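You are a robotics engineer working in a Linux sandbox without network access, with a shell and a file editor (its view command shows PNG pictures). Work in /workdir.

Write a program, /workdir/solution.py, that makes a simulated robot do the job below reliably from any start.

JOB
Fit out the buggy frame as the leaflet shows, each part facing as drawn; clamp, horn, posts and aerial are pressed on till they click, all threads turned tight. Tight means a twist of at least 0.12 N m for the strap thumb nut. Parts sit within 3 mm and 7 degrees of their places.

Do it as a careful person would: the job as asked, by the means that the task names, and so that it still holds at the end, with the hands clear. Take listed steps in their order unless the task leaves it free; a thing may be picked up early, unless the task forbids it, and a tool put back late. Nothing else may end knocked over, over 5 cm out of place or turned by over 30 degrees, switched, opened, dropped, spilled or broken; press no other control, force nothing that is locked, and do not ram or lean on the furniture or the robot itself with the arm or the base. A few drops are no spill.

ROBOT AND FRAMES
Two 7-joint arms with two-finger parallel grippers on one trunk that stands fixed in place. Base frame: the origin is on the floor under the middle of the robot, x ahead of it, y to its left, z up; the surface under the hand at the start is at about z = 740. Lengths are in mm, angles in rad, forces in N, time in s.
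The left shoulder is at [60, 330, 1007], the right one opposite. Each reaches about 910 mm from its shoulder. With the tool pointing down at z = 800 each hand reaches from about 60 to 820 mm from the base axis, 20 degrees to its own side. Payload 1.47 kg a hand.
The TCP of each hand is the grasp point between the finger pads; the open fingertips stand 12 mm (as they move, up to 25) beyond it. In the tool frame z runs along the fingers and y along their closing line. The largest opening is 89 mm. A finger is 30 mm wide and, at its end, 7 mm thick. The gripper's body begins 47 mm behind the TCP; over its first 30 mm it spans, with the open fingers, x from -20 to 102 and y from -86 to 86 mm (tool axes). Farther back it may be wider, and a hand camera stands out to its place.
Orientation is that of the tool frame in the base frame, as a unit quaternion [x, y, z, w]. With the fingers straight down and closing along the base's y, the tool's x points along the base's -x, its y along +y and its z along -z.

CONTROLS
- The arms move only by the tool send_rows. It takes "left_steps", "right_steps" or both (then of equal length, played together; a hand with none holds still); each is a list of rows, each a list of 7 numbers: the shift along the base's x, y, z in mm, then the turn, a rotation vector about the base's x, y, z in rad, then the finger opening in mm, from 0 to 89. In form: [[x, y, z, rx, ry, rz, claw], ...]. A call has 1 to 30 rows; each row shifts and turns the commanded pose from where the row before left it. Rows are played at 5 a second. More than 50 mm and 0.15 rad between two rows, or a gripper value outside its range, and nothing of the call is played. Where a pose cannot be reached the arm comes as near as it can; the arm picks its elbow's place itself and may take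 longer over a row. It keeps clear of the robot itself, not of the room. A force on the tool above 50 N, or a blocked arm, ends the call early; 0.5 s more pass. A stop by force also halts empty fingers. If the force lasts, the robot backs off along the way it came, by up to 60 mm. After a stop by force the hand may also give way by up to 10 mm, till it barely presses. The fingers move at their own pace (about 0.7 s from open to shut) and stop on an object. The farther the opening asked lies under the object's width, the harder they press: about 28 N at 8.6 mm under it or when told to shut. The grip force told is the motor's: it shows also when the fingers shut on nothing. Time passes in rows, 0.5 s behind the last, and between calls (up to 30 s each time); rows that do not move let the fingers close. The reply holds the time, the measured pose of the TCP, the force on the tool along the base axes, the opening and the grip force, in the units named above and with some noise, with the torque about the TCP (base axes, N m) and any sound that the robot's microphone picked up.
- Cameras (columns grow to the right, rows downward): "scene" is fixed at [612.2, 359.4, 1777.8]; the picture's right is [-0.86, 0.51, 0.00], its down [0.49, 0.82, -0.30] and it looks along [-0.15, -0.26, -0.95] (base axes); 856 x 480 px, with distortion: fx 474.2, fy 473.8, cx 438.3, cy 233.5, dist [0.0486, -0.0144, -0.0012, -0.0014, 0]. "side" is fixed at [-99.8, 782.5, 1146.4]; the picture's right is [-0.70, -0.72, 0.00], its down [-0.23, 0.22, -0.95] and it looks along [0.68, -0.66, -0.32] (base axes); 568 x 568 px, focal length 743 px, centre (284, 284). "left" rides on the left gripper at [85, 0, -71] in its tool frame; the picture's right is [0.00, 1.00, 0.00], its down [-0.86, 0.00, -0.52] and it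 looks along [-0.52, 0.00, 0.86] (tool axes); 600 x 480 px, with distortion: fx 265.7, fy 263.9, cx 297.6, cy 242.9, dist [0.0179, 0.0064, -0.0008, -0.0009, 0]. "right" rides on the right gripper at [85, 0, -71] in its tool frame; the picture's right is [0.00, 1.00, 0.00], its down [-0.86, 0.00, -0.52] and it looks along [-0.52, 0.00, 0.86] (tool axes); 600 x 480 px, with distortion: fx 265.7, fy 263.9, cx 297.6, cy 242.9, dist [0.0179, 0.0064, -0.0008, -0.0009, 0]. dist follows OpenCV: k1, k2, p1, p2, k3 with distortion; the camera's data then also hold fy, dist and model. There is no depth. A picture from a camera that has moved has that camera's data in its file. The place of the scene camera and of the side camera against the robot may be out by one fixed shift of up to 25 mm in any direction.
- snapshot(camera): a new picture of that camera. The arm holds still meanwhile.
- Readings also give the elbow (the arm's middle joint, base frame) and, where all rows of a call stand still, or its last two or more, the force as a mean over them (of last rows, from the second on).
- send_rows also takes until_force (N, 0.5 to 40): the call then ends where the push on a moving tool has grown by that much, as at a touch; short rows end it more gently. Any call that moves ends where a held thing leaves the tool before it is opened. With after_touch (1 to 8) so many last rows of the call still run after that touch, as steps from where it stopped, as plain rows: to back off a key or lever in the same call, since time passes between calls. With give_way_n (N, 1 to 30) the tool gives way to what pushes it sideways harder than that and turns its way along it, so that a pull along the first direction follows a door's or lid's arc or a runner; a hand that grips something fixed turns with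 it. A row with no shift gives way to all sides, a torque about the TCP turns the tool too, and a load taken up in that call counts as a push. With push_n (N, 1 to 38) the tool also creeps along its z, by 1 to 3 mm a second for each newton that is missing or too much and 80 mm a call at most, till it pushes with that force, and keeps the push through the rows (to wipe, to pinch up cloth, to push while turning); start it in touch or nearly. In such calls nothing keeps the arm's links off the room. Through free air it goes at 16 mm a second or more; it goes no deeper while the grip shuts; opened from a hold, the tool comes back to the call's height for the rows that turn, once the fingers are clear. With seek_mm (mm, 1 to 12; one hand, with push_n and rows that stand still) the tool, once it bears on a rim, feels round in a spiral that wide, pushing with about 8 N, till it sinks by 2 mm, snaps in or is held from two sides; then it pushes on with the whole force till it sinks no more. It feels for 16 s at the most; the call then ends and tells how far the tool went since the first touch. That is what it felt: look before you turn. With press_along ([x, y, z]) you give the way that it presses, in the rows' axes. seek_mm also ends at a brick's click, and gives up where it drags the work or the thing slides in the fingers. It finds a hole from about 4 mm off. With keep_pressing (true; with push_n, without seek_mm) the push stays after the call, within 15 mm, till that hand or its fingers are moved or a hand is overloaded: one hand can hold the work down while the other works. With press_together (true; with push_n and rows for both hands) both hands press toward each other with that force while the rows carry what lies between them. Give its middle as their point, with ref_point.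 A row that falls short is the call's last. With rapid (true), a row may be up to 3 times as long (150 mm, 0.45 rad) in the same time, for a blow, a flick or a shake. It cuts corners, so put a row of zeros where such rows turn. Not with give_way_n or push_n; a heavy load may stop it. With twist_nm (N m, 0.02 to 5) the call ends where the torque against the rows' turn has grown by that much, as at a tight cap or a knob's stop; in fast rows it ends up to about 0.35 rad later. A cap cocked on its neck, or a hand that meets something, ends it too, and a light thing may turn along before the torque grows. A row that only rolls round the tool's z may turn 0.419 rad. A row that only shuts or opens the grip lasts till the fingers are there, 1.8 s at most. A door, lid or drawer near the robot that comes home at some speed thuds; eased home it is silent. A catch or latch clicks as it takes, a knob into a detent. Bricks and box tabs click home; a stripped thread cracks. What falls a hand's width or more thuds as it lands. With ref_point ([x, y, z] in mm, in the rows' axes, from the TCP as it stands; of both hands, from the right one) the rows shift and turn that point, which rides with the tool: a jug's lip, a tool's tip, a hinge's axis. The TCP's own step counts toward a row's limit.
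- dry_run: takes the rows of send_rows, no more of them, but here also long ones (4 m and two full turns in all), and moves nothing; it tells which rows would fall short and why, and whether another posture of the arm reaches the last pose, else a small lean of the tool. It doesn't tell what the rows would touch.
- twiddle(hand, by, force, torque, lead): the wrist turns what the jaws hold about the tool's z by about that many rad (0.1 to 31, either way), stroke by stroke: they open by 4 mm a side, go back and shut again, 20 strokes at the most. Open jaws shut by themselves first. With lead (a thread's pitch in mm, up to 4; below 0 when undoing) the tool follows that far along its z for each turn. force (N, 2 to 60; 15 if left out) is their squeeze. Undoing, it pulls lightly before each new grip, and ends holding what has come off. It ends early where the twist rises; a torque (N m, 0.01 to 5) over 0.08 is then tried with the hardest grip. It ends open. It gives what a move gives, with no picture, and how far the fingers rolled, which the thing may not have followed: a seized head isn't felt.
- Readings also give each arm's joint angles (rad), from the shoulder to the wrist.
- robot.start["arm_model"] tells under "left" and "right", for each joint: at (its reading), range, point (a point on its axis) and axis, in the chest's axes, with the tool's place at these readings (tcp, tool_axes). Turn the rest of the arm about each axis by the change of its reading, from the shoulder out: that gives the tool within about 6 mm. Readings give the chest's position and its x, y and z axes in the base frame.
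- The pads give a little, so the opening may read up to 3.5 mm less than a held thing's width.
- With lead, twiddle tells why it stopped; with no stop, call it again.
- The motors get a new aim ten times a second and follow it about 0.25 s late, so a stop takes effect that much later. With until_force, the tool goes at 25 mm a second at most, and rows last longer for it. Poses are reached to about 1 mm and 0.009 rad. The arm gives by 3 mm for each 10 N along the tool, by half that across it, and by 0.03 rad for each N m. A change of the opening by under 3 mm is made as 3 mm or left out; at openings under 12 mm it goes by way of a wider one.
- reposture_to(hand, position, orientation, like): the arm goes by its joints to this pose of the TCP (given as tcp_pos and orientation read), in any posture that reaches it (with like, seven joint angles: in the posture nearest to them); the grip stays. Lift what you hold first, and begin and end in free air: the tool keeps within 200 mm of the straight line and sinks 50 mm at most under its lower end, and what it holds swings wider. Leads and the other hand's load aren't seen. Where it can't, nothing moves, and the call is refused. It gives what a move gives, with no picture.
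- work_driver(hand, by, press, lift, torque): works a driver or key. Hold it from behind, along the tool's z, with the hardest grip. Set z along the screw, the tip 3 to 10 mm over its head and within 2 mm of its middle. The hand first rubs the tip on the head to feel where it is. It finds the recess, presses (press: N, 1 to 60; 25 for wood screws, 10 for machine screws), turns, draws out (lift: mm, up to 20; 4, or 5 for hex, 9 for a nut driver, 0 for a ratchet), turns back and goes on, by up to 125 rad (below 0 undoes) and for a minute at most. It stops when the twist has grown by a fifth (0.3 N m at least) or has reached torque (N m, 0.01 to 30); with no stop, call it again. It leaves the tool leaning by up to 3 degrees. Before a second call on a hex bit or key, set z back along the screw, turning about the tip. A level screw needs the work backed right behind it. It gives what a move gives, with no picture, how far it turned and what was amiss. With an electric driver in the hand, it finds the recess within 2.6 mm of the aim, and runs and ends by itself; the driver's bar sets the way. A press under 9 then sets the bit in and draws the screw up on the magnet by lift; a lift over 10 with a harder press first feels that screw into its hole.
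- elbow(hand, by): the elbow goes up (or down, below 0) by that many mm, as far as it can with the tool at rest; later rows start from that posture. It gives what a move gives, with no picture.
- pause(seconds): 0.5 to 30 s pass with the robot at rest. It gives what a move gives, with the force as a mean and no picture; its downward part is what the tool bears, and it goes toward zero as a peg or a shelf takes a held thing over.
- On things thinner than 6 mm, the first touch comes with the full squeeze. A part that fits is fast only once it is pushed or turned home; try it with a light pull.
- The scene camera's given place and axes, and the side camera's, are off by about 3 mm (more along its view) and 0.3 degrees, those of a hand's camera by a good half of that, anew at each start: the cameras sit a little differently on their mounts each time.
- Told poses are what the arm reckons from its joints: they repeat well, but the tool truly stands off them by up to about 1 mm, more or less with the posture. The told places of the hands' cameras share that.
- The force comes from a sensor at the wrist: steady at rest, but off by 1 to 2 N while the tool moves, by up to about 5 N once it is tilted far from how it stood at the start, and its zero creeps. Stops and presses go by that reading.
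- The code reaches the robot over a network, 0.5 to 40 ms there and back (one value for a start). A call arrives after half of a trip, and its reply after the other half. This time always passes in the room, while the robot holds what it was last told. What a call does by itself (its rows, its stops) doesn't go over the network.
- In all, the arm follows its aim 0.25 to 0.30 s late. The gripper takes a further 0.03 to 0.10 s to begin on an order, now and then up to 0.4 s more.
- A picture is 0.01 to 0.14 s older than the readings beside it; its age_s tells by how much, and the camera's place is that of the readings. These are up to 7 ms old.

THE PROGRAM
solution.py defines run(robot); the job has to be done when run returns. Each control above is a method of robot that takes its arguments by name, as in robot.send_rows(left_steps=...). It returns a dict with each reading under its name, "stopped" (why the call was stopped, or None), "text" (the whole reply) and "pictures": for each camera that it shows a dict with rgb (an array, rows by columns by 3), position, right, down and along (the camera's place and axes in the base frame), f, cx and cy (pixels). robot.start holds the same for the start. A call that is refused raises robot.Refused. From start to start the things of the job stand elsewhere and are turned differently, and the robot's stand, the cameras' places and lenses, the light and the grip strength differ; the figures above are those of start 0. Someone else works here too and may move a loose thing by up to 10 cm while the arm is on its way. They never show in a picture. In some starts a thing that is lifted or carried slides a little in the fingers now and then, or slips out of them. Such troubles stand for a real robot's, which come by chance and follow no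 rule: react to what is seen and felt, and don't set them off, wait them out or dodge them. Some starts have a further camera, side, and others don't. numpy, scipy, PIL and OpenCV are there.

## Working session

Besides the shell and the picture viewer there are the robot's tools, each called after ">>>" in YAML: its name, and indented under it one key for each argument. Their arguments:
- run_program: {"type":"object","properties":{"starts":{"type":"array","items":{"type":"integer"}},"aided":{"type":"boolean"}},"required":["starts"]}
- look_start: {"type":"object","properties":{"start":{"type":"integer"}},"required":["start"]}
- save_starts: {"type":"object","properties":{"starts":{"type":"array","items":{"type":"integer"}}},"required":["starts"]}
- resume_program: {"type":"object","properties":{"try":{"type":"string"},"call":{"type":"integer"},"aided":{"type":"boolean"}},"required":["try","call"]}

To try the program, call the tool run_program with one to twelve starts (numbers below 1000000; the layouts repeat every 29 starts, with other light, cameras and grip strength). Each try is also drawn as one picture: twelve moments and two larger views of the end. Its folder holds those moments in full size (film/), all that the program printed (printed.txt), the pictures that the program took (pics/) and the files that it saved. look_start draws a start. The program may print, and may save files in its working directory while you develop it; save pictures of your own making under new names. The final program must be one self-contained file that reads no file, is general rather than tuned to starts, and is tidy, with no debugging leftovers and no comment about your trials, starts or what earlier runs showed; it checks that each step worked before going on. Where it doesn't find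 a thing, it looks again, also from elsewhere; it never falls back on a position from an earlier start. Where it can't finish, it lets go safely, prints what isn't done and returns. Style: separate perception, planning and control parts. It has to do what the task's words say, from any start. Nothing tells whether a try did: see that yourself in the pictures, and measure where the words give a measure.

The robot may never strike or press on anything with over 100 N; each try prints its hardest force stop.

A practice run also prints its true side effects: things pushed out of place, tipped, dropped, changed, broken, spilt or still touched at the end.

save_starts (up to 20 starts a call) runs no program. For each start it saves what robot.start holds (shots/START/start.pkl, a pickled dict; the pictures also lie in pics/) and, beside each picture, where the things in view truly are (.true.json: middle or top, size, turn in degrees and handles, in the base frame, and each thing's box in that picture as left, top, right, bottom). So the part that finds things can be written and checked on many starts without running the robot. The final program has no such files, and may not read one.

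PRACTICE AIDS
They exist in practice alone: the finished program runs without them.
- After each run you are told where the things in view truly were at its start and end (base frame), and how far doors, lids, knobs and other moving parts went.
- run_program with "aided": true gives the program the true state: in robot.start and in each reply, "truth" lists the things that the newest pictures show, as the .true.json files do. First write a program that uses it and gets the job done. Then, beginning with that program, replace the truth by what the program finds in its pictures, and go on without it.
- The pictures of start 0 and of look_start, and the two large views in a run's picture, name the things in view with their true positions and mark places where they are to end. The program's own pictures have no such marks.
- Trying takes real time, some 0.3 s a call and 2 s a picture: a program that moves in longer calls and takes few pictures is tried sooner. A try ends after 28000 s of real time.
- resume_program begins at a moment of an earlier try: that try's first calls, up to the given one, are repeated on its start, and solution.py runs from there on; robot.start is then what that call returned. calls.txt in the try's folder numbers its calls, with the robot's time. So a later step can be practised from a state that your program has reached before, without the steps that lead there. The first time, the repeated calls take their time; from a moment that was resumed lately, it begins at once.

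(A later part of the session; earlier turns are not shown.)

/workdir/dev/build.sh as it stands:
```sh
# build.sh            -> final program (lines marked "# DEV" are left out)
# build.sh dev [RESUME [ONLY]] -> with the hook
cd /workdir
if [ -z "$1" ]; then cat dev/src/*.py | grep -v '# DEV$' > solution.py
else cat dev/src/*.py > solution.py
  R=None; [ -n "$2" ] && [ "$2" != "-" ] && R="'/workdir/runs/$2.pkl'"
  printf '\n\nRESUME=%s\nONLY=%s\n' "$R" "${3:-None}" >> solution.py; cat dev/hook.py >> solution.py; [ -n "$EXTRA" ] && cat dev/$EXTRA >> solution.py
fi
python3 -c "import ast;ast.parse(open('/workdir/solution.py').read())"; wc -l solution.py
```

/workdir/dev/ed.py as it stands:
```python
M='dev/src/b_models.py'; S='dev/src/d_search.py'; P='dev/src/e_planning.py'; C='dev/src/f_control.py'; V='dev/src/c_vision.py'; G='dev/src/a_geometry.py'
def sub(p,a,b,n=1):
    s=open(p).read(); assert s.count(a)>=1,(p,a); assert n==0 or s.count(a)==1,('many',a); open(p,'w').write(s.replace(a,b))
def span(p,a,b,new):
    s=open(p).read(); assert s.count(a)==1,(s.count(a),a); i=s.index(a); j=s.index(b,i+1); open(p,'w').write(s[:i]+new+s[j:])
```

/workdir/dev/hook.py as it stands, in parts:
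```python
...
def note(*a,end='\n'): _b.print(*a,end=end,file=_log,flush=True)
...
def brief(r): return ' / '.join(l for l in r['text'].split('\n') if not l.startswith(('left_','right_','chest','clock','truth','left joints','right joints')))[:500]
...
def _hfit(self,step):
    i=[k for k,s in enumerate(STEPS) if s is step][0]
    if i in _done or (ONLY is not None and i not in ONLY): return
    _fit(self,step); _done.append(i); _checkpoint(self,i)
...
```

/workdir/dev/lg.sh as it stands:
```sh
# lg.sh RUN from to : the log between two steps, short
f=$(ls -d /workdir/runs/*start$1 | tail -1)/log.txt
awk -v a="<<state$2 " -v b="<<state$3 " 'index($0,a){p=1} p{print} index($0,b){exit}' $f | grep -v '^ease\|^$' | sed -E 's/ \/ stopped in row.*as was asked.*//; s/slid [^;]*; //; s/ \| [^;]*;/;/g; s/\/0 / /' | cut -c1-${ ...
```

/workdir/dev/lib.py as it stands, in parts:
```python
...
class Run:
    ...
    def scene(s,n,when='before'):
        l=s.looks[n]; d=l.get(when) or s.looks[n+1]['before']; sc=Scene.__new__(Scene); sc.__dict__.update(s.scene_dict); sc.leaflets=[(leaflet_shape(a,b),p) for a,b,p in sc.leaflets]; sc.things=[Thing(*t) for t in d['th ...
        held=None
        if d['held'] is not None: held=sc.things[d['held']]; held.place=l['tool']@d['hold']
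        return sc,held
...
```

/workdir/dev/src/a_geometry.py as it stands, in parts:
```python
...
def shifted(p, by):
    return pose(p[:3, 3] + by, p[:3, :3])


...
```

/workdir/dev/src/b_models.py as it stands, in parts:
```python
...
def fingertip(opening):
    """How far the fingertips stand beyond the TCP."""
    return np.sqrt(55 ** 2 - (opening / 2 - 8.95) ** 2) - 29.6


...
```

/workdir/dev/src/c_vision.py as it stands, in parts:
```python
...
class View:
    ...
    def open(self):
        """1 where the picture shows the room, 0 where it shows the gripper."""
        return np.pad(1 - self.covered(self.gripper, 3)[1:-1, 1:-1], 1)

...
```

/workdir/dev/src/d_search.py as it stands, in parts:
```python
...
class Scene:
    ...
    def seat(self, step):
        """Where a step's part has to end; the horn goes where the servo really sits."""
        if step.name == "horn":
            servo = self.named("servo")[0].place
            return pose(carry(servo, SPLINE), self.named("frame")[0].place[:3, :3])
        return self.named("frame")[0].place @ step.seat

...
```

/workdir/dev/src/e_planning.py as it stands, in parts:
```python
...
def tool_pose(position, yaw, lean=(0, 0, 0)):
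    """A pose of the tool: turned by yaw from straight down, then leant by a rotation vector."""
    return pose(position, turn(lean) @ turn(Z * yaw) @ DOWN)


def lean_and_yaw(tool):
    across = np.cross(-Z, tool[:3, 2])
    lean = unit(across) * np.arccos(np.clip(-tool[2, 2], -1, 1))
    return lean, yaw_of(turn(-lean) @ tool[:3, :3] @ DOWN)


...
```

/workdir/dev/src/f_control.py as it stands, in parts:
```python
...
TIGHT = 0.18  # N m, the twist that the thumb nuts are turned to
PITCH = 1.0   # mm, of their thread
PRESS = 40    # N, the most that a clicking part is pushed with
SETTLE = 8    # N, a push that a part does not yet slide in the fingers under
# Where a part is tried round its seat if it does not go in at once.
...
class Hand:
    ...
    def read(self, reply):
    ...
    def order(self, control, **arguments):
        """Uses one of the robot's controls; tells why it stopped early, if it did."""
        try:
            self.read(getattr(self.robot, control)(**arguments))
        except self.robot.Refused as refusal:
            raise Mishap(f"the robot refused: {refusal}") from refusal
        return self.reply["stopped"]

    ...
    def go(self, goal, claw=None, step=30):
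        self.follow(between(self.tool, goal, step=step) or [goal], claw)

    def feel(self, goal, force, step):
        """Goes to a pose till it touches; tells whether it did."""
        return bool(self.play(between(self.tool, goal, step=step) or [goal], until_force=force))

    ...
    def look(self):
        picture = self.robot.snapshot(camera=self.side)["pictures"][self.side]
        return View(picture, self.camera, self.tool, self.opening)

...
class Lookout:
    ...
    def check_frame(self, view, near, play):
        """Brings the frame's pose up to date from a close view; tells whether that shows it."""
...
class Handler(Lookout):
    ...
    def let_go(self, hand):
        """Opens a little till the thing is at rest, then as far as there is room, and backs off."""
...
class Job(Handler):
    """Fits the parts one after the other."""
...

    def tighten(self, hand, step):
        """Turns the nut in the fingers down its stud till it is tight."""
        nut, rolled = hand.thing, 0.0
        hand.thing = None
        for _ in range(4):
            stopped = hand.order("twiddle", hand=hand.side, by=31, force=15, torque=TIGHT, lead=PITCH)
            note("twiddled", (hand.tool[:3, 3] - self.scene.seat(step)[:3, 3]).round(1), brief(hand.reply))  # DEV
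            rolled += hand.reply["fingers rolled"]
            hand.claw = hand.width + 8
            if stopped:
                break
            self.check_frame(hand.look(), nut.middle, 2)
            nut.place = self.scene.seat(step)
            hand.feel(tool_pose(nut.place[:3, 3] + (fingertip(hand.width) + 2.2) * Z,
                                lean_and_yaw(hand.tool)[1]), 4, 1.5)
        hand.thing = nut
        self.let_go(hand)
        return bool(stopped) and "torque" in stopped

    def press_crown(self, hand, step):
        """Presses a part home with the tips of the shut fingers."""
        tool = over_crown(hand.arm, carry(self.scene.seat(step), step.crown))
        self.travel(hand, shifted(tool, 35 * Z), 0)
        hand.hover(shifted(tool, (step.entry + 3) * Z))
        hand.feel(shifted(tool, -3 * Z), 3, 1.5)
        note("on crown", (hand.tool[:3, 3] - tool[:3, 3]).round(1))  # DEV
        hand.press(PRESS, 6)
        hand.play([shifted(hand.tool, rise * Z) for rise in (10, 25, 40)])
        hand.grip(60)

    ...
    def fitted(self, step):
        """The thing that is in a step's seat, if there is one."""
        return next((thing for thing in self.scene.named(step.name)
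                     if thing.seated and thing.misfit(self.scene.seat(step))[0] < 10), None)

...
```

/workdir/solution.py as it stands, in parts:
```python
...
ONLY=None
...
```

```bash
cd /workdir; python3 - <<'E'
exec(open('dev/ed.py').read())
span(C,"    def tighten(self, hand, step):","    def press_crown(",'''    def tighten(self, hand, step):
        """Turns the nut in the fingers down its stud; tells whether it went all the way and is tight."""
        nut, rolled = hand.thing, 0.0
        hand.thing, hand.claw = None, hand.width + 8
        for _ in range(5):
            stopped = hand.order("twiddle", hand=hand.side, by=31, force=15, torque=TIGHT, lead=PITCH)
            note("twiddled", (hand.tool[:3, 3] - self.scene.seat(step)[:3, 3]).round(1), brief(hand.reply))  # DEV
            rolled += hand.reply["fingers rolled"]
            if "torque" in str(stopped) and rolled > RUN_DOWN:
                hand.thing = nut
                self.let_go(hand)
                return True
            self.check_frame(hand.look(), nut.middle, 2)
            nut.place = self.scene.seat(step)
            hand.feel(tool_pose(nut.place[:3, 3] + (fingertip(hand.width) + 2.2) * Z,
                                lean_and_yaw(hand.tool)[1]), 4, 1.5)
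        for _ in range(4):  # it binds: take it off again
            stopped = hand.order("twiddle", hand=hand.side, by=-31, force=15, lead=-PITCH)
            note("undone", (hand.tool[:3, 3] - self.scene.seat(step)[:3, 3]).round(1), hand.opening, brief(hand.reply))  # DEV
            if hand.opening < hand.width + 2:
                hand.thing, hand.claw, hand.square = nut, 0, False
                hand.go(shifted(hand.tool, 30 * Z), step=6)
                break
        return False

''')
sub(C,"PITCH = 1.0   # mm, of their thread\n","PITCH = 1.0   # mm, of their thread\nRUN_DOWN = 27  # rad that a started nut turns at least before it bears on the strap\n")
sub('dev/hook.py',"if i in _done or (ONLY","if (i in _done and self.fitted(step)) or (ONLY")
E
cat > dev/x_undo.py <<'E'

RUN_DOWN=1000
_t=Job.tighten
def _t2(self,hand,step):
    global RUN_DOWN
    r=_t(self,hand,step); RUN_DOWN=27; return r
Job.tighten=_t2
E
grep -h "<<state9" runs/030_start126/log.txt | tail -c 100; EXTRA=x_undo.py bash dev/build.sh dev 030_start126/state9 '[10]'
```

```text
<<state9 call 664 clock 884.7 real 871 cpu 65>>
2386 solution.py
```

```bash
cd /workdir; sed -i 's/by=-31, force=15, lead=-PITCH)/by=-31, force=15, torque=2 * TIGHT, lead=-PITCH)/' dev/src/f_control.py; EXTRA=x_undo.py bash dev/build.sh dev 030_start126/state9 '[10]'
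```

```text
2386 solution.py
```

>>> resume_program:
  try: "030_start126"
  call: 664
  aided: true

```text
start 126: the program ran to its end; ended at 1484 s after 78 calls; force stops 0; side effects: none; picture: runs/032_start126/film.png
truly, at the start (base frame, mm): buggy motor middle [759.0, 246.0, 758.0], turned 57.0 degrees; speed controller middle [549.0, 410.0, 751.0], turned -2.0 degrees; receiver middle [425.0, 240.0, 749.0], turned 165.0 degrees; steering servo middle [393.0, 77.0, 762.0], turned -102.0 degrees; drive pack middle [462.0, 131.0, 751.0], turned -82.0 degrees; pack strap middle [485.0, -48.0, 749.0], turned -89.0 degrees; front buffer middle [435.0, 339.0, 749.0], turned -135.0 degrees; buffer brace middle [401.0, -20.0, 748.0], turned -177.0 degrees; short red damper stay middle [726.0, -209.0, 767.0], turned -97.0 degrees; tall blue damper stay middle [720.0, -265.0, 774.0], turned -97.0 degrees; motor clamp middle [558.0, 316.0, 748.0], turned -47.0 degrees; strap thumb nut middle [456.0, -243.0, 746.0], turned -178.0 degrees; body post middle [615.0, -194.0, 778.0], turned -97.0 degrees; strap thumb nut middle [417.0, -173.0, 746.0], turned -58.0 degrees; body post middle [608.0, -254.0, 778.0], turned -97.0 degrees; servo horn middle [753.0, -24.0, 746.0], turned -95.0 degrees
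truly, at the end (base frame, mm): buggy motor middle [670.0, 130.0, 762.0], turned -90.0 degrees; speed controller middle [669.0, 69.0, 755.0], turned -90.0 degrees; receiver middle [669.0, 27.0, 753.0], turned -90.0 degrees; steering servo middle [669.0, -16.0, 766.0], turned -90.0 degrees; drive pack middle [594.0, 57.0, 755.0], turned 90.0 degrees; pack strap middle [595.0, 57.0, 776.0], turned 90.0 degrees; front buffer middle [633.0, -132.0, 753.0], turned -90.0 degrees; buffer brace middle [633.0, -129.0, 770.0], turned -90.0 degrees; short red damper stay middle [726.0, -209.0, 767.0], turned -97.0 degrees; tall blue damper stay middle [720.0, -265.0, 774.0], turned -97.0 degrees; motor clamp middle [670.0, 123.0, 767.0], turned 90.0 degrees; strap thumb nut middle [456.0, -243.0, 746.0], turned -178.0 degrees; body post middle [615.0, -194.0, 778.0], turned -97.0 degrees; strap thumb nut middle [594.0, -21.0, 779.0], turned -154.0 degrees; body post middle [608.0, -254.0, 778.0], turned -97.0 degrees; servo horn middle [660.0, -26.0, 791.0], turned -93.0 degrees
nut: the nut is not home
n
    try: _run(robot)
         ~~~~^^^^^^^
  File "solution.py", line 2284, in run
    task(step)
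    ~~~~^^^^^^
  File "solution.py", line 2250, in recheck
    views = self.look_at(thing.middle, 170)
                         ^^^^^^^^^^^^
AttributeError: 'NoneType' object has no attribute 'middle'
```

```bash
cd /workdir; cut -c1-330 runs/032_start126/log.txt | grep -v '^$' | head -50
```

```text
#0 lying 0.90/0 2.0 0.3 -0.0 | -0.0 0.0 -0.7; TRUE [-0.9  0.3  0.2] tilt 0/0 yaw -58.0/-1
== nut: right w21.8 last True square True cost 1.8 t=887.3 [0, 0] grip 22.0 False
#1 held 0.82/78 -0.5 -0.1 0.0 | -0.1 2.1 -0.0; TRUE [-1.6  0.9  0.2] tilt 0/2 yaw -58.0/179
#2 frame 0.51/451 -0.2 -0.4 0.4 | 0.1 -0.0 0.3; held 0.65/77 -0.0 -0.0 0.0 | -0.1 0.1 -0.0; TRUE [0.7 0.7 0.6] tilt 2/0 yaw 140.0/18
#3 frame 0.41/426 0.3 0.0 0.0 | 0.0 -0.0 -0.0; held 0.59/76 0.0 0.0 0.0 | -0.1 -0.3 -0.0; TRUE [0.4 0.4 0.3] tilt 2/1 yaw 141.0/18
over [-0.3  0.4] down [-0.2  0.4  5.9]
pull True -3.7 [-0.5 -0.7  1.9] [-2.2 -2.1 -2.6]
twiddled [-0.1 -0.3 26.6] fingers rolled: 16.232 / strokes: 6
#4 frame 0.58/265 0.0 -0.2 -0.0 | -0.0 -0.0 -0.1; twiddled [-1.  -0.4 25. ] fingers rolled: 17.977 / strokes: 8 / stopped: the twist at the wrist rose to the torque asked for
#5 frame 0.57/205 -0.5 2.1 -0.1 | -0.0 0.0 -0.2; twiddled [-0.3 -0.  27.8] fingers rolled: 0.017 / strokes: 2 / stopped: the twist at the wrist rose to the torque asked for
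#6 frame 0.60/218 -0.3 0.2 -0.2 | 0.0 -0.0 -0.0; twiddled [-0.  -0.4 27.7] fingers rolled: 0.349 / strokes: 2 / stopped: the twist at the wrist rose to the torque asked for
#7 frame 0.66/245 -0.2 -0.4 0.0 | -0.0 -0.0 -0.1; twiddled [ 0.4  0.6 27.5] fingers rolled: 0.0 / strokes: 2 / stopped: the twist at the wrist rose to the torque asked for
#8 frame 0.47/427 -0.4 -0.6 0.1 | 0.0 -0.0 -0.1; undone [ 0.2  0.3 29.5] 31.9 fingers rolled: -15.359 / strokes: 6
undone [ 0.8 -0.7 31.7] 31.9 fingers rolled: -15.708 / strokes: 6
[call 700 twiddle stopped: it has come off its thread and is still held]
undone [ 0.5 -0.1 39.3] 20.7 fingers rolled: -9.425 / strokes: 4 / stopped: it has come off its thread and is still held
#9 frame 0.69/330 1.1 -0.1 -0.3 | -0.0 0.0 0.3; TRUE [-1.3  0.3 -1.9] tilt 1/1 yaw -79.0/-151
!! nut: the nut is not home (call 702)
#10 held 0.87/54 1.5 0.0 0.1 | 0.0 2.4 -0.0; TRUE [-1.2  0.6 -0.9] tilt 2/2 yaw 72.0/0
put True [-0.  -0.5  2.1]
#11 #12 rests 0.88 [-0. -0.  1.] TRUE [-0.4  0.5  0.2] tilt 0/0 yaw 71.0/1
#13 lying 0.90/0 0.2 0.2 -0.1 | -0.0 0.0 0.2; TRUE [-0.6  0.3  0.3] tilt 0/0 yaw 71.0/1
== nut: right w21.8 last True square True cost 1.8 t=1302.9 [0, 0] grip 21.7 False
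#14 held 0.81/73 -0.7 -0.0 0.0 | -0.1 2.0 -0.0; TRUE [-0.8 -0.1  0.6] tilt 0/2 yaw 71.0/61
#15 frame 0.50/449 -1.2 -0.7 -0.2 | 0.1 -0.0 0.1; held 0.60/72 -0.0 0.0 0.0 | -0.1 0.3 0.0; TRUE [0.3 0.8 0.4] tilt 2/0 yaw -141.0/-150
#16 frame 0.41/480 0.7 -0.3 0.0 | 0.0 -0.0 0.1; held 0.61/71 -0.0 -0.0 0.0 | -0.1 -0.0 -0.0; TRUE [ 0.7  1.2 -0.2] tilt 3/0 yaw -140.0/-150
over [ 0.1 -0.1] down [0.2 0.  5.1]
pull True -6.8 [-0.7  0.   0. ] [-2.2 -1.4 -0.7]
twiddled [-0.6 -1.5 30.4] fingers rolled: 16.406 / strokes: 6
#17 frame 0.57/271 0.6 0.0 0.1 | 0.1 -0.0 -0.0; twiddled [-0.1  2.  25.7] fingers rolled: 17.191 / strokes: 8
#18 frame 0.73/285 3.6 1.6 0.2 | -0.0 0.0 0.0; twiddled [-0.1 -0.4 27.9] fingers rolled: 0.716 / strokes: 2 / stopped: the twist at the wrist rose to the torque asked for
#19 frame 0.69/387 -0.1 -0.2 0.3 | 0.0 -0.0 -0.1; TRUE [-1.   0.6 -0.6] tilt 0/0 yaw -154.0/-90
<<state10 call 742 clock 1484.4 real 1418 cpu 7>>
Traceback (most recent call last):
  File "solution.py", line 2375, in run
    try: _run(robot)
         ~~~~^^^^^^^
  File "solution.py", line 2284, in run
    task(step)
    ~~~~^^^^^^
  File "solution.py", line 2250, in recheck
    views = self.look_at(thing.middle, 170)
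                         ^^^^^^^^^^^^
AttributeError: 'NoneType' object has no attribute 'middle'
```

```bash
cd /workdir; bash dev/build.sh dev
```

```text
2379 solution.py
```

>>> run_program:
  starts: [136,137,138,139,140,141,142,143,144,160]
  aided: true

```text
start 136: the program ran to its end; ended at 1044 s after 516 calls; force stops 0; side effects: none; picture: runs/033_start136/film.png
truly, at the start (base frame, mm): buggy motor middle [498.0, 348.0, 758.0], turned -140.0 degrees; speed controller middle [808.0, 191.0, 751.0], turned 144.0 degrees; receiver middle [423.0, 169.0, 749.0], turned -104.0 degrees; steering servo middle [383.0, -135.0, 762.0], turned 59.0 degrees; drive pack middle [372.0, 285.0, 751.0], turned 83.0 degrees; pack strap middle [449.0, -105.0, 749.0], turned -95.0 degrees; front buffer middle [525.0, 250.0, 749.0], turned -87.0 degrees; buffer brace middle [372.0, -306.0, 748.0], turned -103.0 degrees; short red damper stay middle [651.0, -255.0, 767.0], turned -83.0 degrees; tall blue damper stay middle [657.0, -311.0, 774.0], turned -83.0 degrees; motor clamp middle [414.0, 41.0, 748.0], turned -83.0 degrees; strap thumb nut middle [418.0, -241.0, 746.0], turned -115.0 degrees; body post middle [539.0, -266.0, 778.0], turned -83.0 degrees; strap thumb nut middle [349.0, -254.0, 746.0], turned 179.0 degrees; body post middle [546.0, -325.0, 778.0], turned -83.0 degrees; servo horn middle [361.0, -69.0, 746.0], turned -29.0 degrees
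truly, at the end (base frame, mm): buggy motor middle [614.0, 83.0, 762.0], turned -90.0 degrees; speed controller middle [614.0, 22.0, 755.0], turned 91.0 degrees; receiver middle [615.0, -20.0, 753.0], turned -89.0 degrees; steering servo middle [615.0, -63.0, 766.0], turned -89.0 degrees; drive pack middle [540.0, 10.0, 755.0], turned 91.0 degrees; pack strap middle [540.0, 9.0, 776.0], turned -89.0 degrees; front buffer middle [580.0, -179.0, 753.0], turned -89.0 degrees; buffer brace middle [579.0, -176.0, 770.0], turned 90.0 degrees; short red damper stay middle [579.0, -118.0, 789.0], turned 91.0 degrees; tall blue damper stay middle [576.0, 140.0, 796.0], turned -89.0 degrees; motor clamp middle [615.0, 76.0, 767.0], turned 91.0 degrees; strap thumb nut middle [541.0, -69.0, 779.0], turned 69.0 degrees; body post middle [608.0, -176.0, 797.0], turned -112.0 degrees; strap thumb nut middle [539.0, 87.0, 779.0], turned -162.0 degrees; body post middle [552.0, -177.0, 797.0], turned -69.0 degrees; servo horn middle [606.0, -73.0, 791.0], turned -88.0 degrees
horn: the left hand fell short
All parts are fitted.

start 137: the program ran to its end; ended at 1308 s after 717 calls; force stops 0; side effects: none; picture: runs/033_start137/film.png
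truly, at the start (base frame, mm): buggy motor middle [746.0, 202.0, 758.0], turned -9.0 degrees; speed controller middle [458.0, 185.0, 751.0], turned -126.0 degrees; receiver middle [451.0, 253.0, 749.0], turned -47.0 degrees; steering servo middle [427.0, -269.0, 762.0], turned -161.0 degrees; drive pack middle [453.0, 46.0, 751.0], turned 178.0 degrees; pack strap middle [488.0, -97.0, 749.0], turned -90.0 degrees; front buffer middle [509.0, 317.0, 749.0], turned 95.0 degrees; buffer brace middle [420.0, -123.0, 748.0], turned -26.0 degrees; short red damper stay middle [684.0, -272.0, 767.0], turned -90.0 degrees; tall blue damper stay middle [684.0, -328.0, 774.0], turned -90.0 degrees; motor clamp middle [629.0, 351.0, 748.0], turned 96.0 degrees; strap thumb nut middle [446.0, -19.0, 746.0], turned 157.0 degrees; body post middle [572.0, -269.0, 778.0], turned -90.0 degrees; strap thumb nut middle [813.0, -290.0, 746.0], turned 154.0 degrees; body post middle [572.0, -329.0, 778.0], turned -90.0 degrees; servo horn middle [610.0, -240.0, 749.0], turned 90.0 degrees
truly, at the end (base frame, mm): buggy motor middle [667.0, 78.0, 762.0], turned -90.0 degrees; speed controller middle [664.0, 18.0, 755.0], turned -90.0 degrees; receiver middle [664.0, -25.0, 753.0], turned 89.0 degrees; steering servo middle [664.0, -67.0, 766.0], turned -90.0 degrees; drive pack middle [591.0, 5.0, 755.0], turned 90.0 degrees; pack strap middle [590.0, 6.0, 776.0], turned -91.0 degrees; front buffer middle [627.0, -183.0, 753.0], turned -91.0 degrees; buffer brace middle [627.0, -180.0, 770.0], turned -90.0 degrees; short red damper stay middle [684.0, -272.0, 767.0], turned -90.0 degrees; tall blue damper stay middle [684.0, -328.0, 774.0], turned -90.0 degrees; motor clamp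 middle [666.0, 71.0, 767.0], turned 90.0 degrees; strap thumb nut middle [590.0, -72.0, 779.0], turned 144.0 degrees; body post middle [572.0, -269.0, 778.0], turned -90.0 degrees; strap thumb nut middle [419.0, 83.0, 750.0], turned -89.0 degrees; body post middle [572.0, -329.0, 778.0], turned -90.0 degrees; servo horn middle [655.0, -77.0, 791.0], turned -89.0 degrees
motor: the motor is not home
nut: the nut slipped out of the fingers
Giving up: the nut could not be fitted.
Not done: nut, tall stay, short stay, post, aerial.

start 138: the program ran to its end; ended at 1402 s after 749 calls; force stops 0; side effects: none; picture: runs/033_start138/film.png
truly, at the start (base frame, mm): buggy motor middle [637.0, 204.0, 758.0], turned 85.0 degrees; speed controller middle [420.0, 163.0, 751.0], turned 9.0 degrees; receiver middle [249.0, -156.0, 749.0], turned 53.0 degrees; steering servo middle [280.0, -385.0, 762.0], turned 78.0 degrees; drive pack middle [318.0, 0.0, 751.0], turned -104.0 degrees; pack strap middle [331.0, -199.0, 749.0], turned -90.0 degrees; front buffer middle [544.0, 105.0, 749.0], turned -97.0 degrees; buffer brace middle [268.0, -245.0, 748.0], turned 147.0 degrees; short red damper stay middle [563.0, -373.0, 767.0], turned -90.0 degrees; tall blue damper stay middle [563.0, -429.0, 774.0], turned -90.0 degrees; motor clamp middle [346.0, 205.0, 748.0], turned -72.0 degrees; strap thumb nut middle [329.0, -468.0, 746.0], turned -25.0 degrees; body post middle [451.0, -372.0, 778.0], turned -90.0 degrees; strap thumb nut middle [485.0, -343.0, 750.0], turned 18.0 degrees; body post middle [451.0, -432.0, 778.0], turned -90.0 degrees; servo horn middle [409.0, -369.0, 755.0], turned 5.0 degrees
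truly, at the end (base frame, mm): buggy motor middle [513.0, -21.0, 762.0], turned -89.0 degrees; speed controller middle [512.0, -82.0, 755.0], turned 91.0 degrees; receiver middle [513.0, -124.0, 753.0], turned -89.0 degrees; steering servo middle [513.0, -167.0, 766.0], turned -90.0 degrees; drive pack middle [438.0, -95.0, 755.0], turned 91.0 degrees; pack strap middle [438.0, -95.0, 776.0], turned 91.0 degrees; front buffer middle [478.0, -283.0, 753.0], turned -89.0 degrees; buffer brace middle [478.0, -280.0, 770.0], turned 91.0 degrees; short red damper stay middle [478.0, -223.0, 789.0], turned 91.0 degrees; tall blue damper stay middle [475.0, 35.0, 796.0], turned 91.0 degrees; motor clamp middle [513.0, -28.0, 767.0], turned -89.0 degrees; strap thumb nut middle [439.0, -173.0, 779.0], turned -114.0 degrees; body post middle [506.0, -280.0, 797.0], turned -150.0 degrees; strap thumb nut middle [437.0, -17.0, 779.0], turned 74.0 degrees; body post middle [450.0, -281.0, 797.0], turned -90.0 degrees; servo horn middle [504.0, -177.0, 791.0], turned -91.0 degrees
motor: the motor is not home
horn: the horn is not home
clamp: the clamp does not go into its seat
nut: there is no way to take the nut to its seat
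All parts are fitted.

start 139: the program ran to its end; ended at 1164 s after 586 calls; force stops 0; side effects: none; picture: runs/033_start139/film.png
truly, at the start (base frame, mm): buggy motor middle [489.0, 420.0, 758.0], turned -23.0 degrees; speed controller middle [794.0, 336.0, 751.0], turned 50.0 degrees; receiver middle [380.0, 392.0, 749.0], turned -179.0 degrees; steering servo middle [366.0, -222.0, 762.0], turned 18.0 degrees; drive pack middle [402.0, 132.0, 751.0], turned -89.0 degrees; pack strap middle [444.0, -65.0, 749.0], turned -87.0 degrees; front buffer middle [479.0, 262.0, 749.0], turned 107.0 degrees; buffer brace middle [342.0, 195.0, 748.0], turned 171.0 degrees; short red damper stay middle [650.0, -203.0, 767.0], turned -90.0 degrees; tall blue damper stay middle [650.0, -259.0, 774.0], turned -90.0 degrees; motor clamp middle [567.0, 339.0, 748.0], turned 103.0 degrees; strap thumb nut middle [350.0, -13.0, 746.0], turned -108.0 degrees; body post middle [538.0, -201.0, 778.0], turned -90.0 degrees; strap thumb nut middle [401.0, -168.0, 746.0], turned -111.0 degrees; body post middle [538.0, -261.0, 778.0], turned -90.0 degrees; servo horn middle [784.0, -263.0, 746.0], turned -143.0 degrees
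truly, at the end (base frame, mm): buggy motor middle [618.0, 132.0, 762.0], turned -90.0 degrees; speed controller middle [615.0, 71.0, 755.0], turned -90.0 degrees; receiver middle [615.0, 29.0, 753.0], turned 90.0 degrees; steering servo middle [615.0, -14.0, 766.0], turned -90.0 degrees; drive pack middle [542.0, 60.0, 755.0], turned -90.0 degrees; pack strap middle [542.0, 60.0, 776.0], turned -90.0 degrees; front buffer middle [578.0, -129.0, 753.0], turned -90.0 degrees; buffer brace middle [578.0, -126.0, 770.0], turned 90.0 degrees; short red damper stay middle [578.0, -68.0, 789.0], turned -90.0 degrees; tall blue damper stay middle [580.0, 190.0, 796.0], turned -90.0 degrees; motor clamp middle [618.0, 126.0, 767.0], turned 89.0 degrees; strap thumb nut middle [541.0, -18.0, 779.0], turned -105.0 degrees; body post middle [606.0, -126.0, 797.0], turned -91.0 degrees; strap thumb nut middle [542.0, 138.0, 779.0], turned 178.0 degrees; body post middle [550.0, -126.0, 797.0], turned -62.0 degrees; servo horn middle [606.0, -23.0, 791.0], turned -92.0 degrees
motor: the motor is not home
horn: the horn is not home
All parts are fitted.

start 140: the program ran to its end; ended at 1427 s after 710 calls; force stops 0; side effects: none; picture: runs/033_start140/film.png
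truly, at the start (base frame, mm): buggy motor middle [837.0, 334.0, 758.0], turned -134.0 degrees; speed controller middle [637.0, 335.0, 751.0], turned 48.0 degrees; receiver middle [537.0, 298.0, 749.0], turned 125.0 degrees; steering servo middle [461.0, -314.0, 762.0], turned 108.0 degrees; drive pack middle [497.0, 110.0, 751.0], turned -106.0 degrees; pack strap middle [558.0, -80.0, 749.0], turned -91.0 degrees; front buffer middle [628.0, 204.0, 749.0], turned -89.0 degrees; buffer brace middle [487.0, -99.0, 748.0], turned 126.0 degrees; short red damper stay middle [748.0, -243.0, 767.0], turned -76.0 degrees; tall blue damper stay middle [762.0, -297.0, 774.0], turned -76.0 degrees; motor clamp middle [454.0, 320.0, 748.0], turned -79.0 degrees; strap thumb nut middle [479.0, -171.0, 746.0], turned 150.0 degrees; body post middle [639.0, -268.0, 778.0], turned -76.0 degrees; strap thumb nut middle [880.0, -225.0, 746.0], turned -177.0 degrees; body post middle [654.0, -326.0, 778.0], turned -76.0 degrees; servo horn middle [529.0, -265.0, 746.0], turned -44.0 degrees
truly, at the end (base frame, mm): buggy motor middle [719.0, 80.0, 762.0], turned -91.0 degrees; speed controller middle [715.0, 20.0, 755.0], turned 88.0 degrees; receiver middle [714.0, -22.0, 753.0], turned -91.0 degrees; steering servo middle [713.0, -65.0, 766.0], turned -91.0 degrees; drive pack middle [641.0, 9.0, 755.0], turned 88.0 degrees; pack strap middle [641.0, 9.0, 776.0], turned 88.0 degrees; front buffer middle [674.0, -180.0, 753.0], turned -91.0 degrees; buffer brace middle [674.0, -177.0, 770.0], turned 89.0 degrees; short red damper stay middle [676.0, -120.0, 789.0], turned 88.0 degrees; tall blue damper stay middle [682.0, 138.0, 796.0], turned -92.0 degrees; motor clamp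 middle [718.0, 74.0, 767.0], turned 89.0 degrees; strap thumb nut middle [639.0, -68.0, 779.0], turned 149.0 degrees; body post middle [702.0, -178.0, 797.0], turned 179.0 degrees; strap thumb nut middle [643.0, 87.0, 779.0], turned -154.0 degrees; body post middle [646.0, -177.0, 797.0], turned -77.0 degrees; servo horn middle [704.0, -76.0, 791.0], turned -87.0 degrees
horn: the fingers missed the horn
horn: the horn moved in the fingers
horn: the horn is not home
horn: the horn is not home
buffer: the buffer moved in the fingers
tall stay: the tall stay moved in the fingers
All parts are fitted.

start 141: the program ran to its end; ended at 1207 s after 610 calls; force stops 0; side effects: none; picture: runs/033_start141/film.png
truly, at the start (base frame, mm): buggy motor middle [452.0, 221.0, 758.0], turned -175.0 degrees; speed controller middle [339.0, 148.0, 751.0], turned 112.0 degrees; receiver middle [485.0, 279.0, 749.0], turned -46.0 degrees; steering servo middle [257.0, -160.0, 762.0], turned -175.0 degrees; drive pack middle [280.0, 32.0, 751.0], turned 106.0 degrees; pack strap middle [320.0, -167.0, 749.0], turned -81.0 degrees; front buffer middle [442.0, 159.0, 749.0], turned -91.0 degrees; buffer brace middle [319.0, -439.0, 748.0], turned 36.0 degrees; short red damper stay middle [550.0, -293.0, 767.0], turned -91.0 degrees; tall blue damper stay middle [549.0, -349.0, 774.0], turned -91.0 degrees; motor clamp middle [408.0, 302.0, 748.0], turned -153.0 degrees; strap thumb nut middle [303.0, -342.0, 746.0], turned -167.0 degrees; body post middle [438.0, -290.0, 778.0], turned -91.0 degrees; strap thumb nut middle [265.0, -296.0, 746.0], turned -83.0 degrees; body post middle [437.0, -350.0, 778.0], turned -91.0 degrees; servo horn middle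 [633.0, -260.0, 746.0], turned 38.0 degrees
truly, at the end (base frame, mm): buggy motor middle [518.0, 35.0, 762.0], turned -91.0 degrees; speed controller middle [515.0, -26.0, 755.0], turned 89.0 degrees; receiver middle [514.0, -68.0, 753.0], turned 89.0 degrees; steering servo middle [514.0, -111.0, 766.0], turned -91.0 degrees; drive pack middle [441.0, -37.0, 755.0], turned 89.0 degrees; pack strap middle [440.0, -36.0, 776.0], turned -91.0 degrees; front buffer middle [477.0, -226.0, 753.0], turned -91.0 degrees; buffer brace middle [476.0, -223.0, 770.0], turned 89.0 degrees; short red damper stay middle [477.0, -165.0, 789.0], turned 89.0 degrees; tall blue damper stay middle [481.0, 93.0, 796.0], turned -91.0 degrees; motor clamp middle [518.0, 29.0, 767.0], turned 89.0 degrees; strap thumb nut middle [442.0, 42.0, 779.0], turned 141.0 degrees; body post middle [504.0, -223.0, 797.0], turned -16.0 degrees; strap thumb nut middle [440.0, -114.0, 779.0], turned -132.0 degrees; body post middle [448.0, -222.0, 797.0], turned 135.0 degrees; servo horn middle [505.0, -121.0, 791.0], turned -91.0 degrees
motor: the motor is not home
aerial: the aerial moved in the fingers
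All parts are fitted.

start 142: the program ran to its end; ended at 1262 s after 667 calls; force stops 0; side effects: none; picture: runs/033_start142/film.png
truly, at the start (base frame, mm): buggy motor middle [562.0, 347.0, 762.0], turned 92.0 degrees; speed controller middle [377.0, 332.0, 751.0], turned -130.0 degrees; receiver middle [657.0, 203.0, 749.0], turned -89.0 degrees; steering servo middle [276.0, -122.0, 762.0], turned -115.0 degrees; drive pack middle [278.0, 1.0, 751.0], turned 90.0 degrees; pack strap middle [342.0, -92.0, 749.0], turned -84.0 degrees; front buffer middle [406.0, 223.0, 749.0], turned -94.0 degrees; buffer brace middle [286.0, 164.0, 748.0], turned 28.0 degrees; short red damper stay middle [554.0, -256.0, 767.0], turned -87.0 degrees; tall blue damper stay middle [557.0, -312.0, 774.0], turned -87.0 degrees; motor clamp middle [459.0, 314.0, 748.0], turned -147.0 degrees; strap thumb nut middle [291.0, -222.0, 746.0], turned 13.0 degrees; body post middle [442.0, -259.0, 778.0], turned -87.0 degrees; strap thumb nut middle [604.0, -96.0, 746.0], turned -106.0 degrees; body post middle [445.0, -319.0, 778.0], turned -87.0 degrees; servo horn middle [296.0, -323.0, 746.0], turned -54.0 degrees
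truly, at the end (base frame, mm): buggy motor middle [514.0, 77.0, 762.0], turned -90.0 degrees; speed controller middle [514.0, 17.0, 755.0], turned -90.0 degrees; receiver middle [514.0, -25.0, 753.0], turned 89.0 degrees; steering servo middle [513.0, -68.0, 766.0], turned -90.0 degrees; drive pack middle [440.0, 5.0, 755.0], turned -90.0 degrees; pack strap middle [440.0, 5.0, 776.0], turned 90.0 degrees; front buffer middle [477.0, -183.0, 753.0], turned -90.0 degrees; buffer brace middle [477.0, -181.0, 770.0], turned 90.0 degrees; short red damper stay middle [477.0, -123.0, 789.0], turned 89.0 degrees; tall blue damper stay middle [478.0, 135.0, 796.0], turned 90.0 degrees; motor clamp middle [516.0, 71.0, 767.0], turned -90.0 degrees; strap thumb nut middle [440.0, 83.0, 779.0], turned 134.0 degrees; body post middle [505.0, -181.0, 797.0], turned 79.0 degrees; strap thumb nut middle [439.0, -73.0, 779.0], turned -110.0 degrees; body post middle [449.0, -181.0, 797.0], turned -74.0 degrees; servo horn middle [504.0, -78.0, 791.0], turned -91.0 degrees
clamp: the clamp does not go into its seat
All parts are fitted.

start 143: the program ran to its end; ended at 320 s after 193 calls; force stops 0; side effects: none; picture: runs/033_start143/film.png
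truly, at the start (base frame, mm): buggy motor middle [509.0, 262.0, 758.0], turned -143.0 degrees; speed controller middle [676.0, 202.0, 751.0], turned -21.0 degrees; receiver middle [387.0, 131.0, 749.0], turned -148.0 degrees; steering servo middle [269.0, -390.0, 762.0], turned 33.0 degrees; drive pack middle [294.0, 11.0, 751.0], turned 131.0 degrees; pack strap middle [328.0, -196.0, 749.0], turned -78.0 degrees; front buffer middle [550.0, 112.0, 749.0], turned -91.0 degrees; buffer brace middle [256.0, -271.0, 748.0], turned 178.0 degrees; short red damper stay middle [564.0, -364.0, 767.0], turned -93.0 degrees; tall blue damper stay middle [561.0, -420.0, 774.0], turned -93.0 degrees; motor clamp middle [298.0, 166.0, 748.0], turned -49.0 degrees; strap thumb nut middle [324.0, -453.0, 746.0], turned 141.0 degrees; body post middle [452.0, -356.0, 778.0], turned -93.0 degrees; strap thumb nut middle [641.0, -325.0, 746.0], turned -97.0 degrees; body post middle [449.0, -416.0, 778.0], turned -93.0 degrees; servo horn middle [322.0, -370.0, 746.0], turned -142.0 degrees
truly, at the end (base frame, mm): buggy motor middle [516.0, -23.0, 762.0], turned -91.0 degrees; speed controller middle [516.0, -83.0, 755.0], turned 90.0 degrees; receiver middle [516.0, -125.0, 753.0], turned 90.0 degrees; steering servo middle [516.0, -167.0, 766.0], turned -90.0 degrees; drive pack middle [442.0, -95.0, 755.0], turned 90.0 degrees; pack strap middle [328.0, -196.0, 749.0], turned -78.0 degrees; front buffer middle [550.0, 112.0, 749.0], turned -91.0 degrees; buffer brace middle [256.0, -271.0, 748.0], turned 178.0 degrees; short red damper stay middle [564.0, -364.0, 767.0], turned -93.0 degrees; tall blue damper stay middle [561.0, -420.0, 774.0], turned -93.0 degrees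; motor clamp middle [298.0, 166.0, 748.0], turned -49.0 degrees; strap thumb nut middle [324.0, -453.0, 746.0], turned 141.0 degrees; body post middle [452.0, -356.0, 778.0], turned -93.0 degrees; strap thumb nut middle [641.0, -325.0, 746.0], turned -97.0 degrees; body post middle [449.0, -416.0, 778.0], turned -93.0 degrees; servo horn middle [313.0, -366.0, 746.0], turned 11.0 degrees
horn: the fingers missed the horn
horn: the left hand fell short
horn: the left hand fell short
horn: the left hand fell short
horn: the left hand fell short
horn: the left hand fell short
horn: the left hand fell short
horn: the left hand fell short
horn: the left hand fell short
horn: the left hand fell short
horn: the left hand fell short
horn: the left hand fell short
horn: the left hand fell short
horn: the left hand fell short
horn: the left hand fell short
horn: the left hand fell short
horn: the left hand fell short
horn: the left hand fell short
Giving up: the horn could not be fitted.
withdrawing: the horn slipped out of the fingers
Not done: horn, clamp, buffer, strap, brace, nut, tall stay, short stay, post, aerial.

start 144: the program ran to its end; ended at 1175 s after 563 calls; force stops 0; side effects: none; picture: runs/033_start144/film.png
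truly, at the start (base frame, mm): buggy motor middle [718.0, 223.0, 758.0], turned 142.0 degrees; speed controller middle [642.0, 259.0, 751.0], turned -111.0 degrees; receiver middle [351.0, 238.0, 749.0], turned -50.0 degrees; steering servo middle [230.0, -244.0, 762.0], turned 145.0 degrees; drive pack middle [278.0, 191.0, 751.0], turned -91.0 degrees; pack strap middle [344.0, -106.0, 749.0], turned -88.0 degrees; front buffer middle [452.0, 215.0, 749.0], turned -90.0 degrees; buffer brace middle [260.0, -108.0, 748.0], turned -130.0 degrees; short red damper stay middle [550.0, -253.0, 767.0], turned -90.0 degrees; tall blue damper stay middle [550.0, -309.0, 774.0], turned -90.0 degrees; motor clamp middle [300.0, 40.0, 748.0], turned 90.0 degrees; strap thumb nut middle [294.0, -187.0, 746.0], turned -3.0 degrees; body post middle [438.0, -251.0, 778.0], turned -90.0 degrees; strap thumb nut middle [352.0, -357.0, 746.0], turned -23.0 degrees; body post middle [438.0, -311.0, 778.0], turned -90.0 degrees; servo horn middle [372.0, -230.0, 752.0], turned 113.0 degrees
truly, at the end (base frame, mm): buggy motor middle [517.0, 77.0, 762.0], turned -90.0 degrees; speed controller middle [514.0, 16.0, 755.0], turned 90.0 degrees; receiver middle [515.0, -26.0, 753.0], turned 90.0 degrees; steering servo middle [514.0, -69.0, 766.0], turned -91.0 degrees; drive pack middle [440.0, 5.0, 755.0], turned -90.0 degrees; pack strap middle [441.0, 5.0, 776.0], turned 90.0 degrees; front buffer middle [477.0, -184.0, 753.0], turned -90.0 degrees; buffer brace middle [478.0, -181.0, 770.0], turned 90.0 degrees; short red damper stay middle [477.0, -123.0, 789.0], turned -91.0 degrees; tall blue damper stay middle [479.0, 135.0, 796.0], turned 90.0 degrees; motor clamp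 middle [517.0, 71.0, 767.0], turned 90.0 degrees; strap thumb nut middle [440.0, -73.0, 779.0], turned -73.0 degrees; body post middle [505.0, -181.0, 797.0], turned -59.0 degrees; strap thumb nut middle [441.0, 83.0, 779.0], turned 161.0 degrees; body post middle [449.0, -181.0, 797.0], turned -90.0 degrees; servo horn middle [505.0, -78.0, 791.0], turned -91.0 degrees
motor: the fingers missed the motor
motor: the motor is not home
clamp: the right hand fell short
clamp: the right hand fell short
tall stay: the tall stay moved in the fingers
All parts are fitted.

start 160: the program ran to its end; ended at 1407 s after 726 calls; force stops 0; side effects: none; picture: runs/033_start160/film.png
truly, at the start (base frame, mm): buggy motor middle [698.0, 374.0, 758.0], turned 129.0 degrees; speed controller middle [417.0, 447.0, 751.0], turned 40.0 degrees; receiver middle [323.0, 364.0, 749.0], turned -173.0 degrees; steering servo middle [334.0, -27.0, 762.0], turned -158.0 degrees; drive pack middle [362.0, 190.0, 751.0], turned -90.0 degrees; pack strap middle [303.0, 168.0, 749.0], turned -81.0 degrees; front buffer middle [469.0, 323.0, 749.0], turned -110.0 degrees; buffer brace middle [300.0, 47.0, 748.0], turned -85.0 degrees; short red damper stay middle [606.0, -138.0, 767.0], turned -89.0 degrees; tall blue damper stay middle [608.0, -194.0, 774.0], turned -89.0 degrees; motor clamp middle [411.0, 229.0, 748.0], turned 180.0 degrees; strap thumb nut middle [307.0, -177.0, 746.0], turned -140.0 degrees; body post middle [494.0, -139.0, 778.0], turned -89.0 degrees; strap thumb nut middle [394.0, -74.0, 746.0], turned -20.0 degrees; body post middle [496.0, -199.0, 778.0], turned -89.0 degrees; servo horn middle [763.0, -254.0, 746.0], turned -63.0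 degrees
truly, at the end (base frame, mm): buggy motor middle [566.0, 185.0, 762.0], turned -91.0 degrees; speed controller middle [566.0, 125.0, 755.0], turned -91.0 degrees; receiver middle [564.0, 83.0, 753.0], turned 89.0 degrees; steering servo middle [563.0, 40.0, 766.0], turned -91.0 degrees; drive pack middle [491.0, 115.0, 755.0], turned 89.0 degrees; pack strap middle [491.0, 114.0, 776.0], turned 89.0 degrees; front buffer middle [526.0, -75.0, 753.0], turned -91.0 degrees; buffer brace middle [526.0, -72.0, 770.0], turned -91.0 degrees; short red damper stay middle [527.0, -14.0, 789.0], turned -91.0 degrees; tall blue damper stay middle [531.0, 244.0, 796.0], turned 89.0 degrees; motor clamp middle [568.0, 179.0, 767.0], turned 88.0 degrees; strap thumb nut middle [493.0, 193.0, 779.0], turned 132.0 degrees; body post middle [554.0, -73.0, 797.0], turned 89.0 degrees; strap thumb nut middle [490.0, 37.0, 779.0], turned 171.0 degrees; body post middle [498.0, -72.0, 797.0], turned 121.0 degrees; servo horn middle [554.0, 30.0, 791.0], turned -93.0 degrees
horn: there is no way to take the horn to its seat
horn: the fingers missed the horn
clamp: the right hand fell short
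clamp: the right hand fell short
clamp: the right hand fell short
buffer: the buffer moved in the fingers
tall stay: the tall stay does not go into its seat
All parts are fitted.
```

```bash
cd /workdir; W=260 bash dev/lg.sh 137 10 11 | head -60; echo ------; W=260 bash dev/lg.sh 143 4 5 | head -30
```

```text
<<state10 call 388 clock 777.1 real 835 cpu 74>>
#98 lying 0.82 0.5 1.2 -0.0; TRUE [0.1 0.4 0.2] tilt 0/0 yaw 154.0/0
== nut: right w21.8 last False square True cost 5.8 t=780.1 [10, 10] grip 21.6 False
#99 held 0.60/67 -0.6 -0.1 0.1; TRUE [-0.4 -0.1  0.2] tilt 0/5 yaw 154.0/180
[call 396 send_rows stopped: stopped in row 28 (right hand): the held thing left the tool; the commanded pose is now the measured one]
!! nut: the nut slipped out of the fingers (call 396)
#100 hunted nut [390.  38. 751.] 0.8
#101 #102 studied 0.75 TRUE [ 0.1  0.4 -0.9] tilt 90/90 yaw 15.0/104
#103 lying 0.77 -0.5 -0.1 -0.0; TRUE [ 0.6  0.5 -0.8] tilt 90/90 yaw 15.0/103
== nut: right w21.8 last False square True cost inf t=817.7 [0, 0] grip 22.0 False
#104 held 0.54/69 0.0 0.3 0.0; TRUE [-0.   0.6  0.1] tilt 90/86 yaw 15.0/103
#105 held 0.61/69 -0.0 0.0 0.0; TRUE [0.7 0.3 0.1] tilt 95/90 yaw -88.0/-0
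put True [0.3 0.3 0.2]
#106 #107 rests 0.77 [-0.7   0.71  0.02] TRUE [-0.1  0.1 -0.4] tilt 90/89 yaw -88.0/46
#108 lying 0.69 0.3 0.1 -0.0; TRUE [-0.4 -0.  -0.3] tilt 90/89 yaw -88.0/47
== nut: right w21.8 last False square True cost inf t=854.8 [1, 0] grip 22.0 False
#109 held 0.49/72 -0.9 -0.1 0.0; TRUE [-0.1  0.4  0. ] tilt 90/90 yaw -88.0/3
#110 held 0.65/71 0.4 -0.0 0.0; TRUE [-0.7 -0.3 -0.4] tilt 90/94 yaw -90.0/-0
put True [ 0.4 -0.3  0.1]
#111 #112 rests 0.84 [-1.  0. -0.] TRUE [ 0.1  0.5 -0.8] tilt 90/90 yaw -91.0/-1
#113 lying 0.70 0.9 0.5 -0.0; TRUE [-0.7 -0.  -0.8] tilt 90/90 yaw -91.0/-4
== nut: right w21.8 last False square True cost inf t=882.6 [0, 0] grip 22.0 False
#114 held 0.49/76 -0.7 0.2 0.0; TRUE [ 0.4  0.4 -0.5] tilt 90/89 yaw -92.0/-5
#115 held 0.66/71 0.3 -0.0 0.0; TRUE [-0.6  0.6 -0.6] tilt 91/94 yaw -88.0/0
put True [ 0.2  0.4 -0.1]
#116 #117 rests 0.81 [-1.  0. -0.] TRUE [-0.5  0.3 -0.8] tilt 90/90 yaw -88.0/2
#118 lying 0.75 0.5 0.3 -0.0; TRUE [-1.  -0.  -0.8] tilt 90/90 yaw -88.0/-0
== nut: right w21.8 last False square True cost inf t=911.2 [0, 0] grip 22.0 False
#119 held 0.59/69 -0.8 -0.2 0.0; TRUE [ 0.5 -0.1 -0.9] tilt 90/90 yaw -91.0/0
#120 held 0.69/61 0.4 -0.2 0.0; TRUE [-0.4  0.2 -0.1] tilt 89/93 yaw -91.0/-0
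put True [ 0.5 -0.8  0.2]
#121 #122 rests 0.84 [-1.  0. -0.] TRUE [-0.6 -0.  -0.9] tilt 90/90 yaw -91.0/-1
#123 lying 0.70 0.6 -0.1 -0.0; TRUE [-1.2  0.  -0.8] tilt 90/90 yaw -91.0/0
== nut: right w21.8 last False square True cost inf t=939.5 [0, 0] grip 22.0 False
#124 held 0.52/69 -0.8 -0.2 0.0; TRUE [ 0.4 -0.3 -0.1] tilt 90/90 yaw -91.0/1
#125 held 0.64/59 0.5 -0.2 0.0; TRUE [-0.3  0.3 -0.5] tilt 90/94 yaw -91.0/-0
put True [0.4 0.1 0. ]
#126 #127 rests 0.85 [-1.  0. -0.] TRUE [-0.5  0.1 -0.9] tilt 90/90 yaw -91.0/-1
#128 lying 0.70 0.6 0.2 -0.0; TRUE [-1.  -0.2 -0.8] tilt 90/90 yaw -91.0/-5
== nut: right w21.8 last False square True cost inf t=966.6 [0, 0] grip 22.0 False
#129 held 0.50/72 -0.4 -0.1 0.0; TRUE [-0.6  0.6 -0. ] tilt 90/90 yaw -96.0/-5
#130 held 0.64/61 0.4 -0.3 0.0; TRUE [-0.4 -0.6 -1.1] tilt 89/94 yaw -91.0/-0
put True [ 0.9 -0.4  0.5]
#131 #132 rests 0.85 [-1.  0. -0.] TRUE [ 0.3  0.5 -0.8] tilt 90/90 yaw -90.0/-1
#133 lying 0.74 0.9 0.4 -0.0; TRUE [-0.6  0.  -0.8] tilt 90/90 yaw -90.0/-5
== nut: right w21.8 last False square True cost inf t=994.9 [0, 0] grip 22.0 False
#134 held 0.45/80 -0.6 -0.0 0.0; TRUE [ 0.4 -0.   0.4] tilt 90/89 yaw -95.0/-5
#135 held 0.67/61 0.6 -0.3 0.0; TRUE [-0.4  0.4 -0.5] tilt 91/94 yaw -90.0/-1
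put True [ 0.4 -0.3 -0.1]
#136 #137 rests 0.84 [-1.  0. -0.] TRUE [ 0.2  0.  -0.9] tilt 90/90 yaw -90.0/-0
#138 lying 0.71 0.2 -0.0 -0.0; TRUE [ 0.   0.  -0.9] tilt 90/90 yaw -90.0/-0
== nut: right w21.8 last False square True cost inf t=1023.3 [0, 0] grip 21.6 False
#139 held 0.45/75 -0.4 -0.1 0.0; TRUE [ 0.2  0.9 -0.3] tilt 90/91 yaw -90.0/-0
#140 held 0.71/58 0.4 -0.3 0.0; TRUE [-0.3  0.2 -0. ] tilt 89/93 yaw -90.0/0
put True [ 0.6 -0.3  0.1]
#141 #142 rests 0.86 [-1.  0. -0.] TRUE [ 0.2 -0.4 -0.8] tilt 90/90 yaw -90.0/-0
#143 lying 0.72 0.5 0.4 -0.0; TRUE [-0.3 -0.8 -0.8] tilt 90/90 yaw -90.0/-5
== nut: right w21.8 last False square True cost inf t=1051.0 [0, 0] grip 22.4 False
#144 held 0.46/78 -0.2 0.3 0.0; TRUE [-0.1  0.8 -0.7] tilt 90/90 yaw -91.0/-5
#145 held 0.58/71 0.6 -0.5 0.0; TRUE [-0.8  0.  -0.8] tilt 91/94 yaw -86.0/0
------
<<state4 call 133 clock 230.9 real 324 cpu 47>>
#38 lying 0.84 0.9 0.7 -0.0; TRUE [-0.8 -0.5  0.5] tilt 90/90 yaw -142.0/-62
== horn: left w31.8 last False square True cost 26.1 t=235.5 [20, 20] grip 0.0 False
missed by [ 1.2 -0.4  0.7]
!! horn: the fingers missed the horn (call 140)
#39 hunted horn [ 303. -309.  745.] 0.78
#40 #41 studied 0.81 TRUE [0.1 0.2 0.2] tilt 90/90 yaw -134.0/-54
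#42 lying 0.81 1.0 0.3 -0.0; TRUE [-0.9 -0.1  0.3] tilt 90/90 yaw -134.0/-52
== horn: left w31.8 last False square True cost 15.0 t=261.8 [1, 67] grip 31.9 False
#43 held 0.79/76 -0.4 0.1 0.0; TRUE [-1.6 -0.2 -0.4] tilt 90/90 yaw -135.0/-53
!! horn: the left hand fell short (call 157)
!! horn: the left hand fell short (call 160)
!! horn: the left hand fell short (call 162)
!! horn: the left hand fell short (call 164)
!! horn: the left hand fell short (call 166)
!! horn: the left hand fell short (call 168)
!! horn: the left hand fell short (call 170)
!! horn: the left hand fell short (call 172)
!! horn: the left hand fell short (call 174)
!! horn: the left hand fell short (call 176)
!! horn: the left hand fell short (call 178)
!! horn: the left hand fell short (call 180)
!! horn: the left hand fell short (call 182)
!! horn: the left hand fell short (call 184)
!! horn: the left hand fell short (call 186)
!! horn: the left hand fell short (call 188)
!! horn: the left hand fell short (call 190)
!! Giving up: the horn could not be fitted. (call 191)
[call 192 send_rows stopped: stopped in row 30 (left hand): the held thing left the tool; the commanded pose is now the measured one]
!! withdrawing: the horn slipped out of the fingers (call 192)
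```

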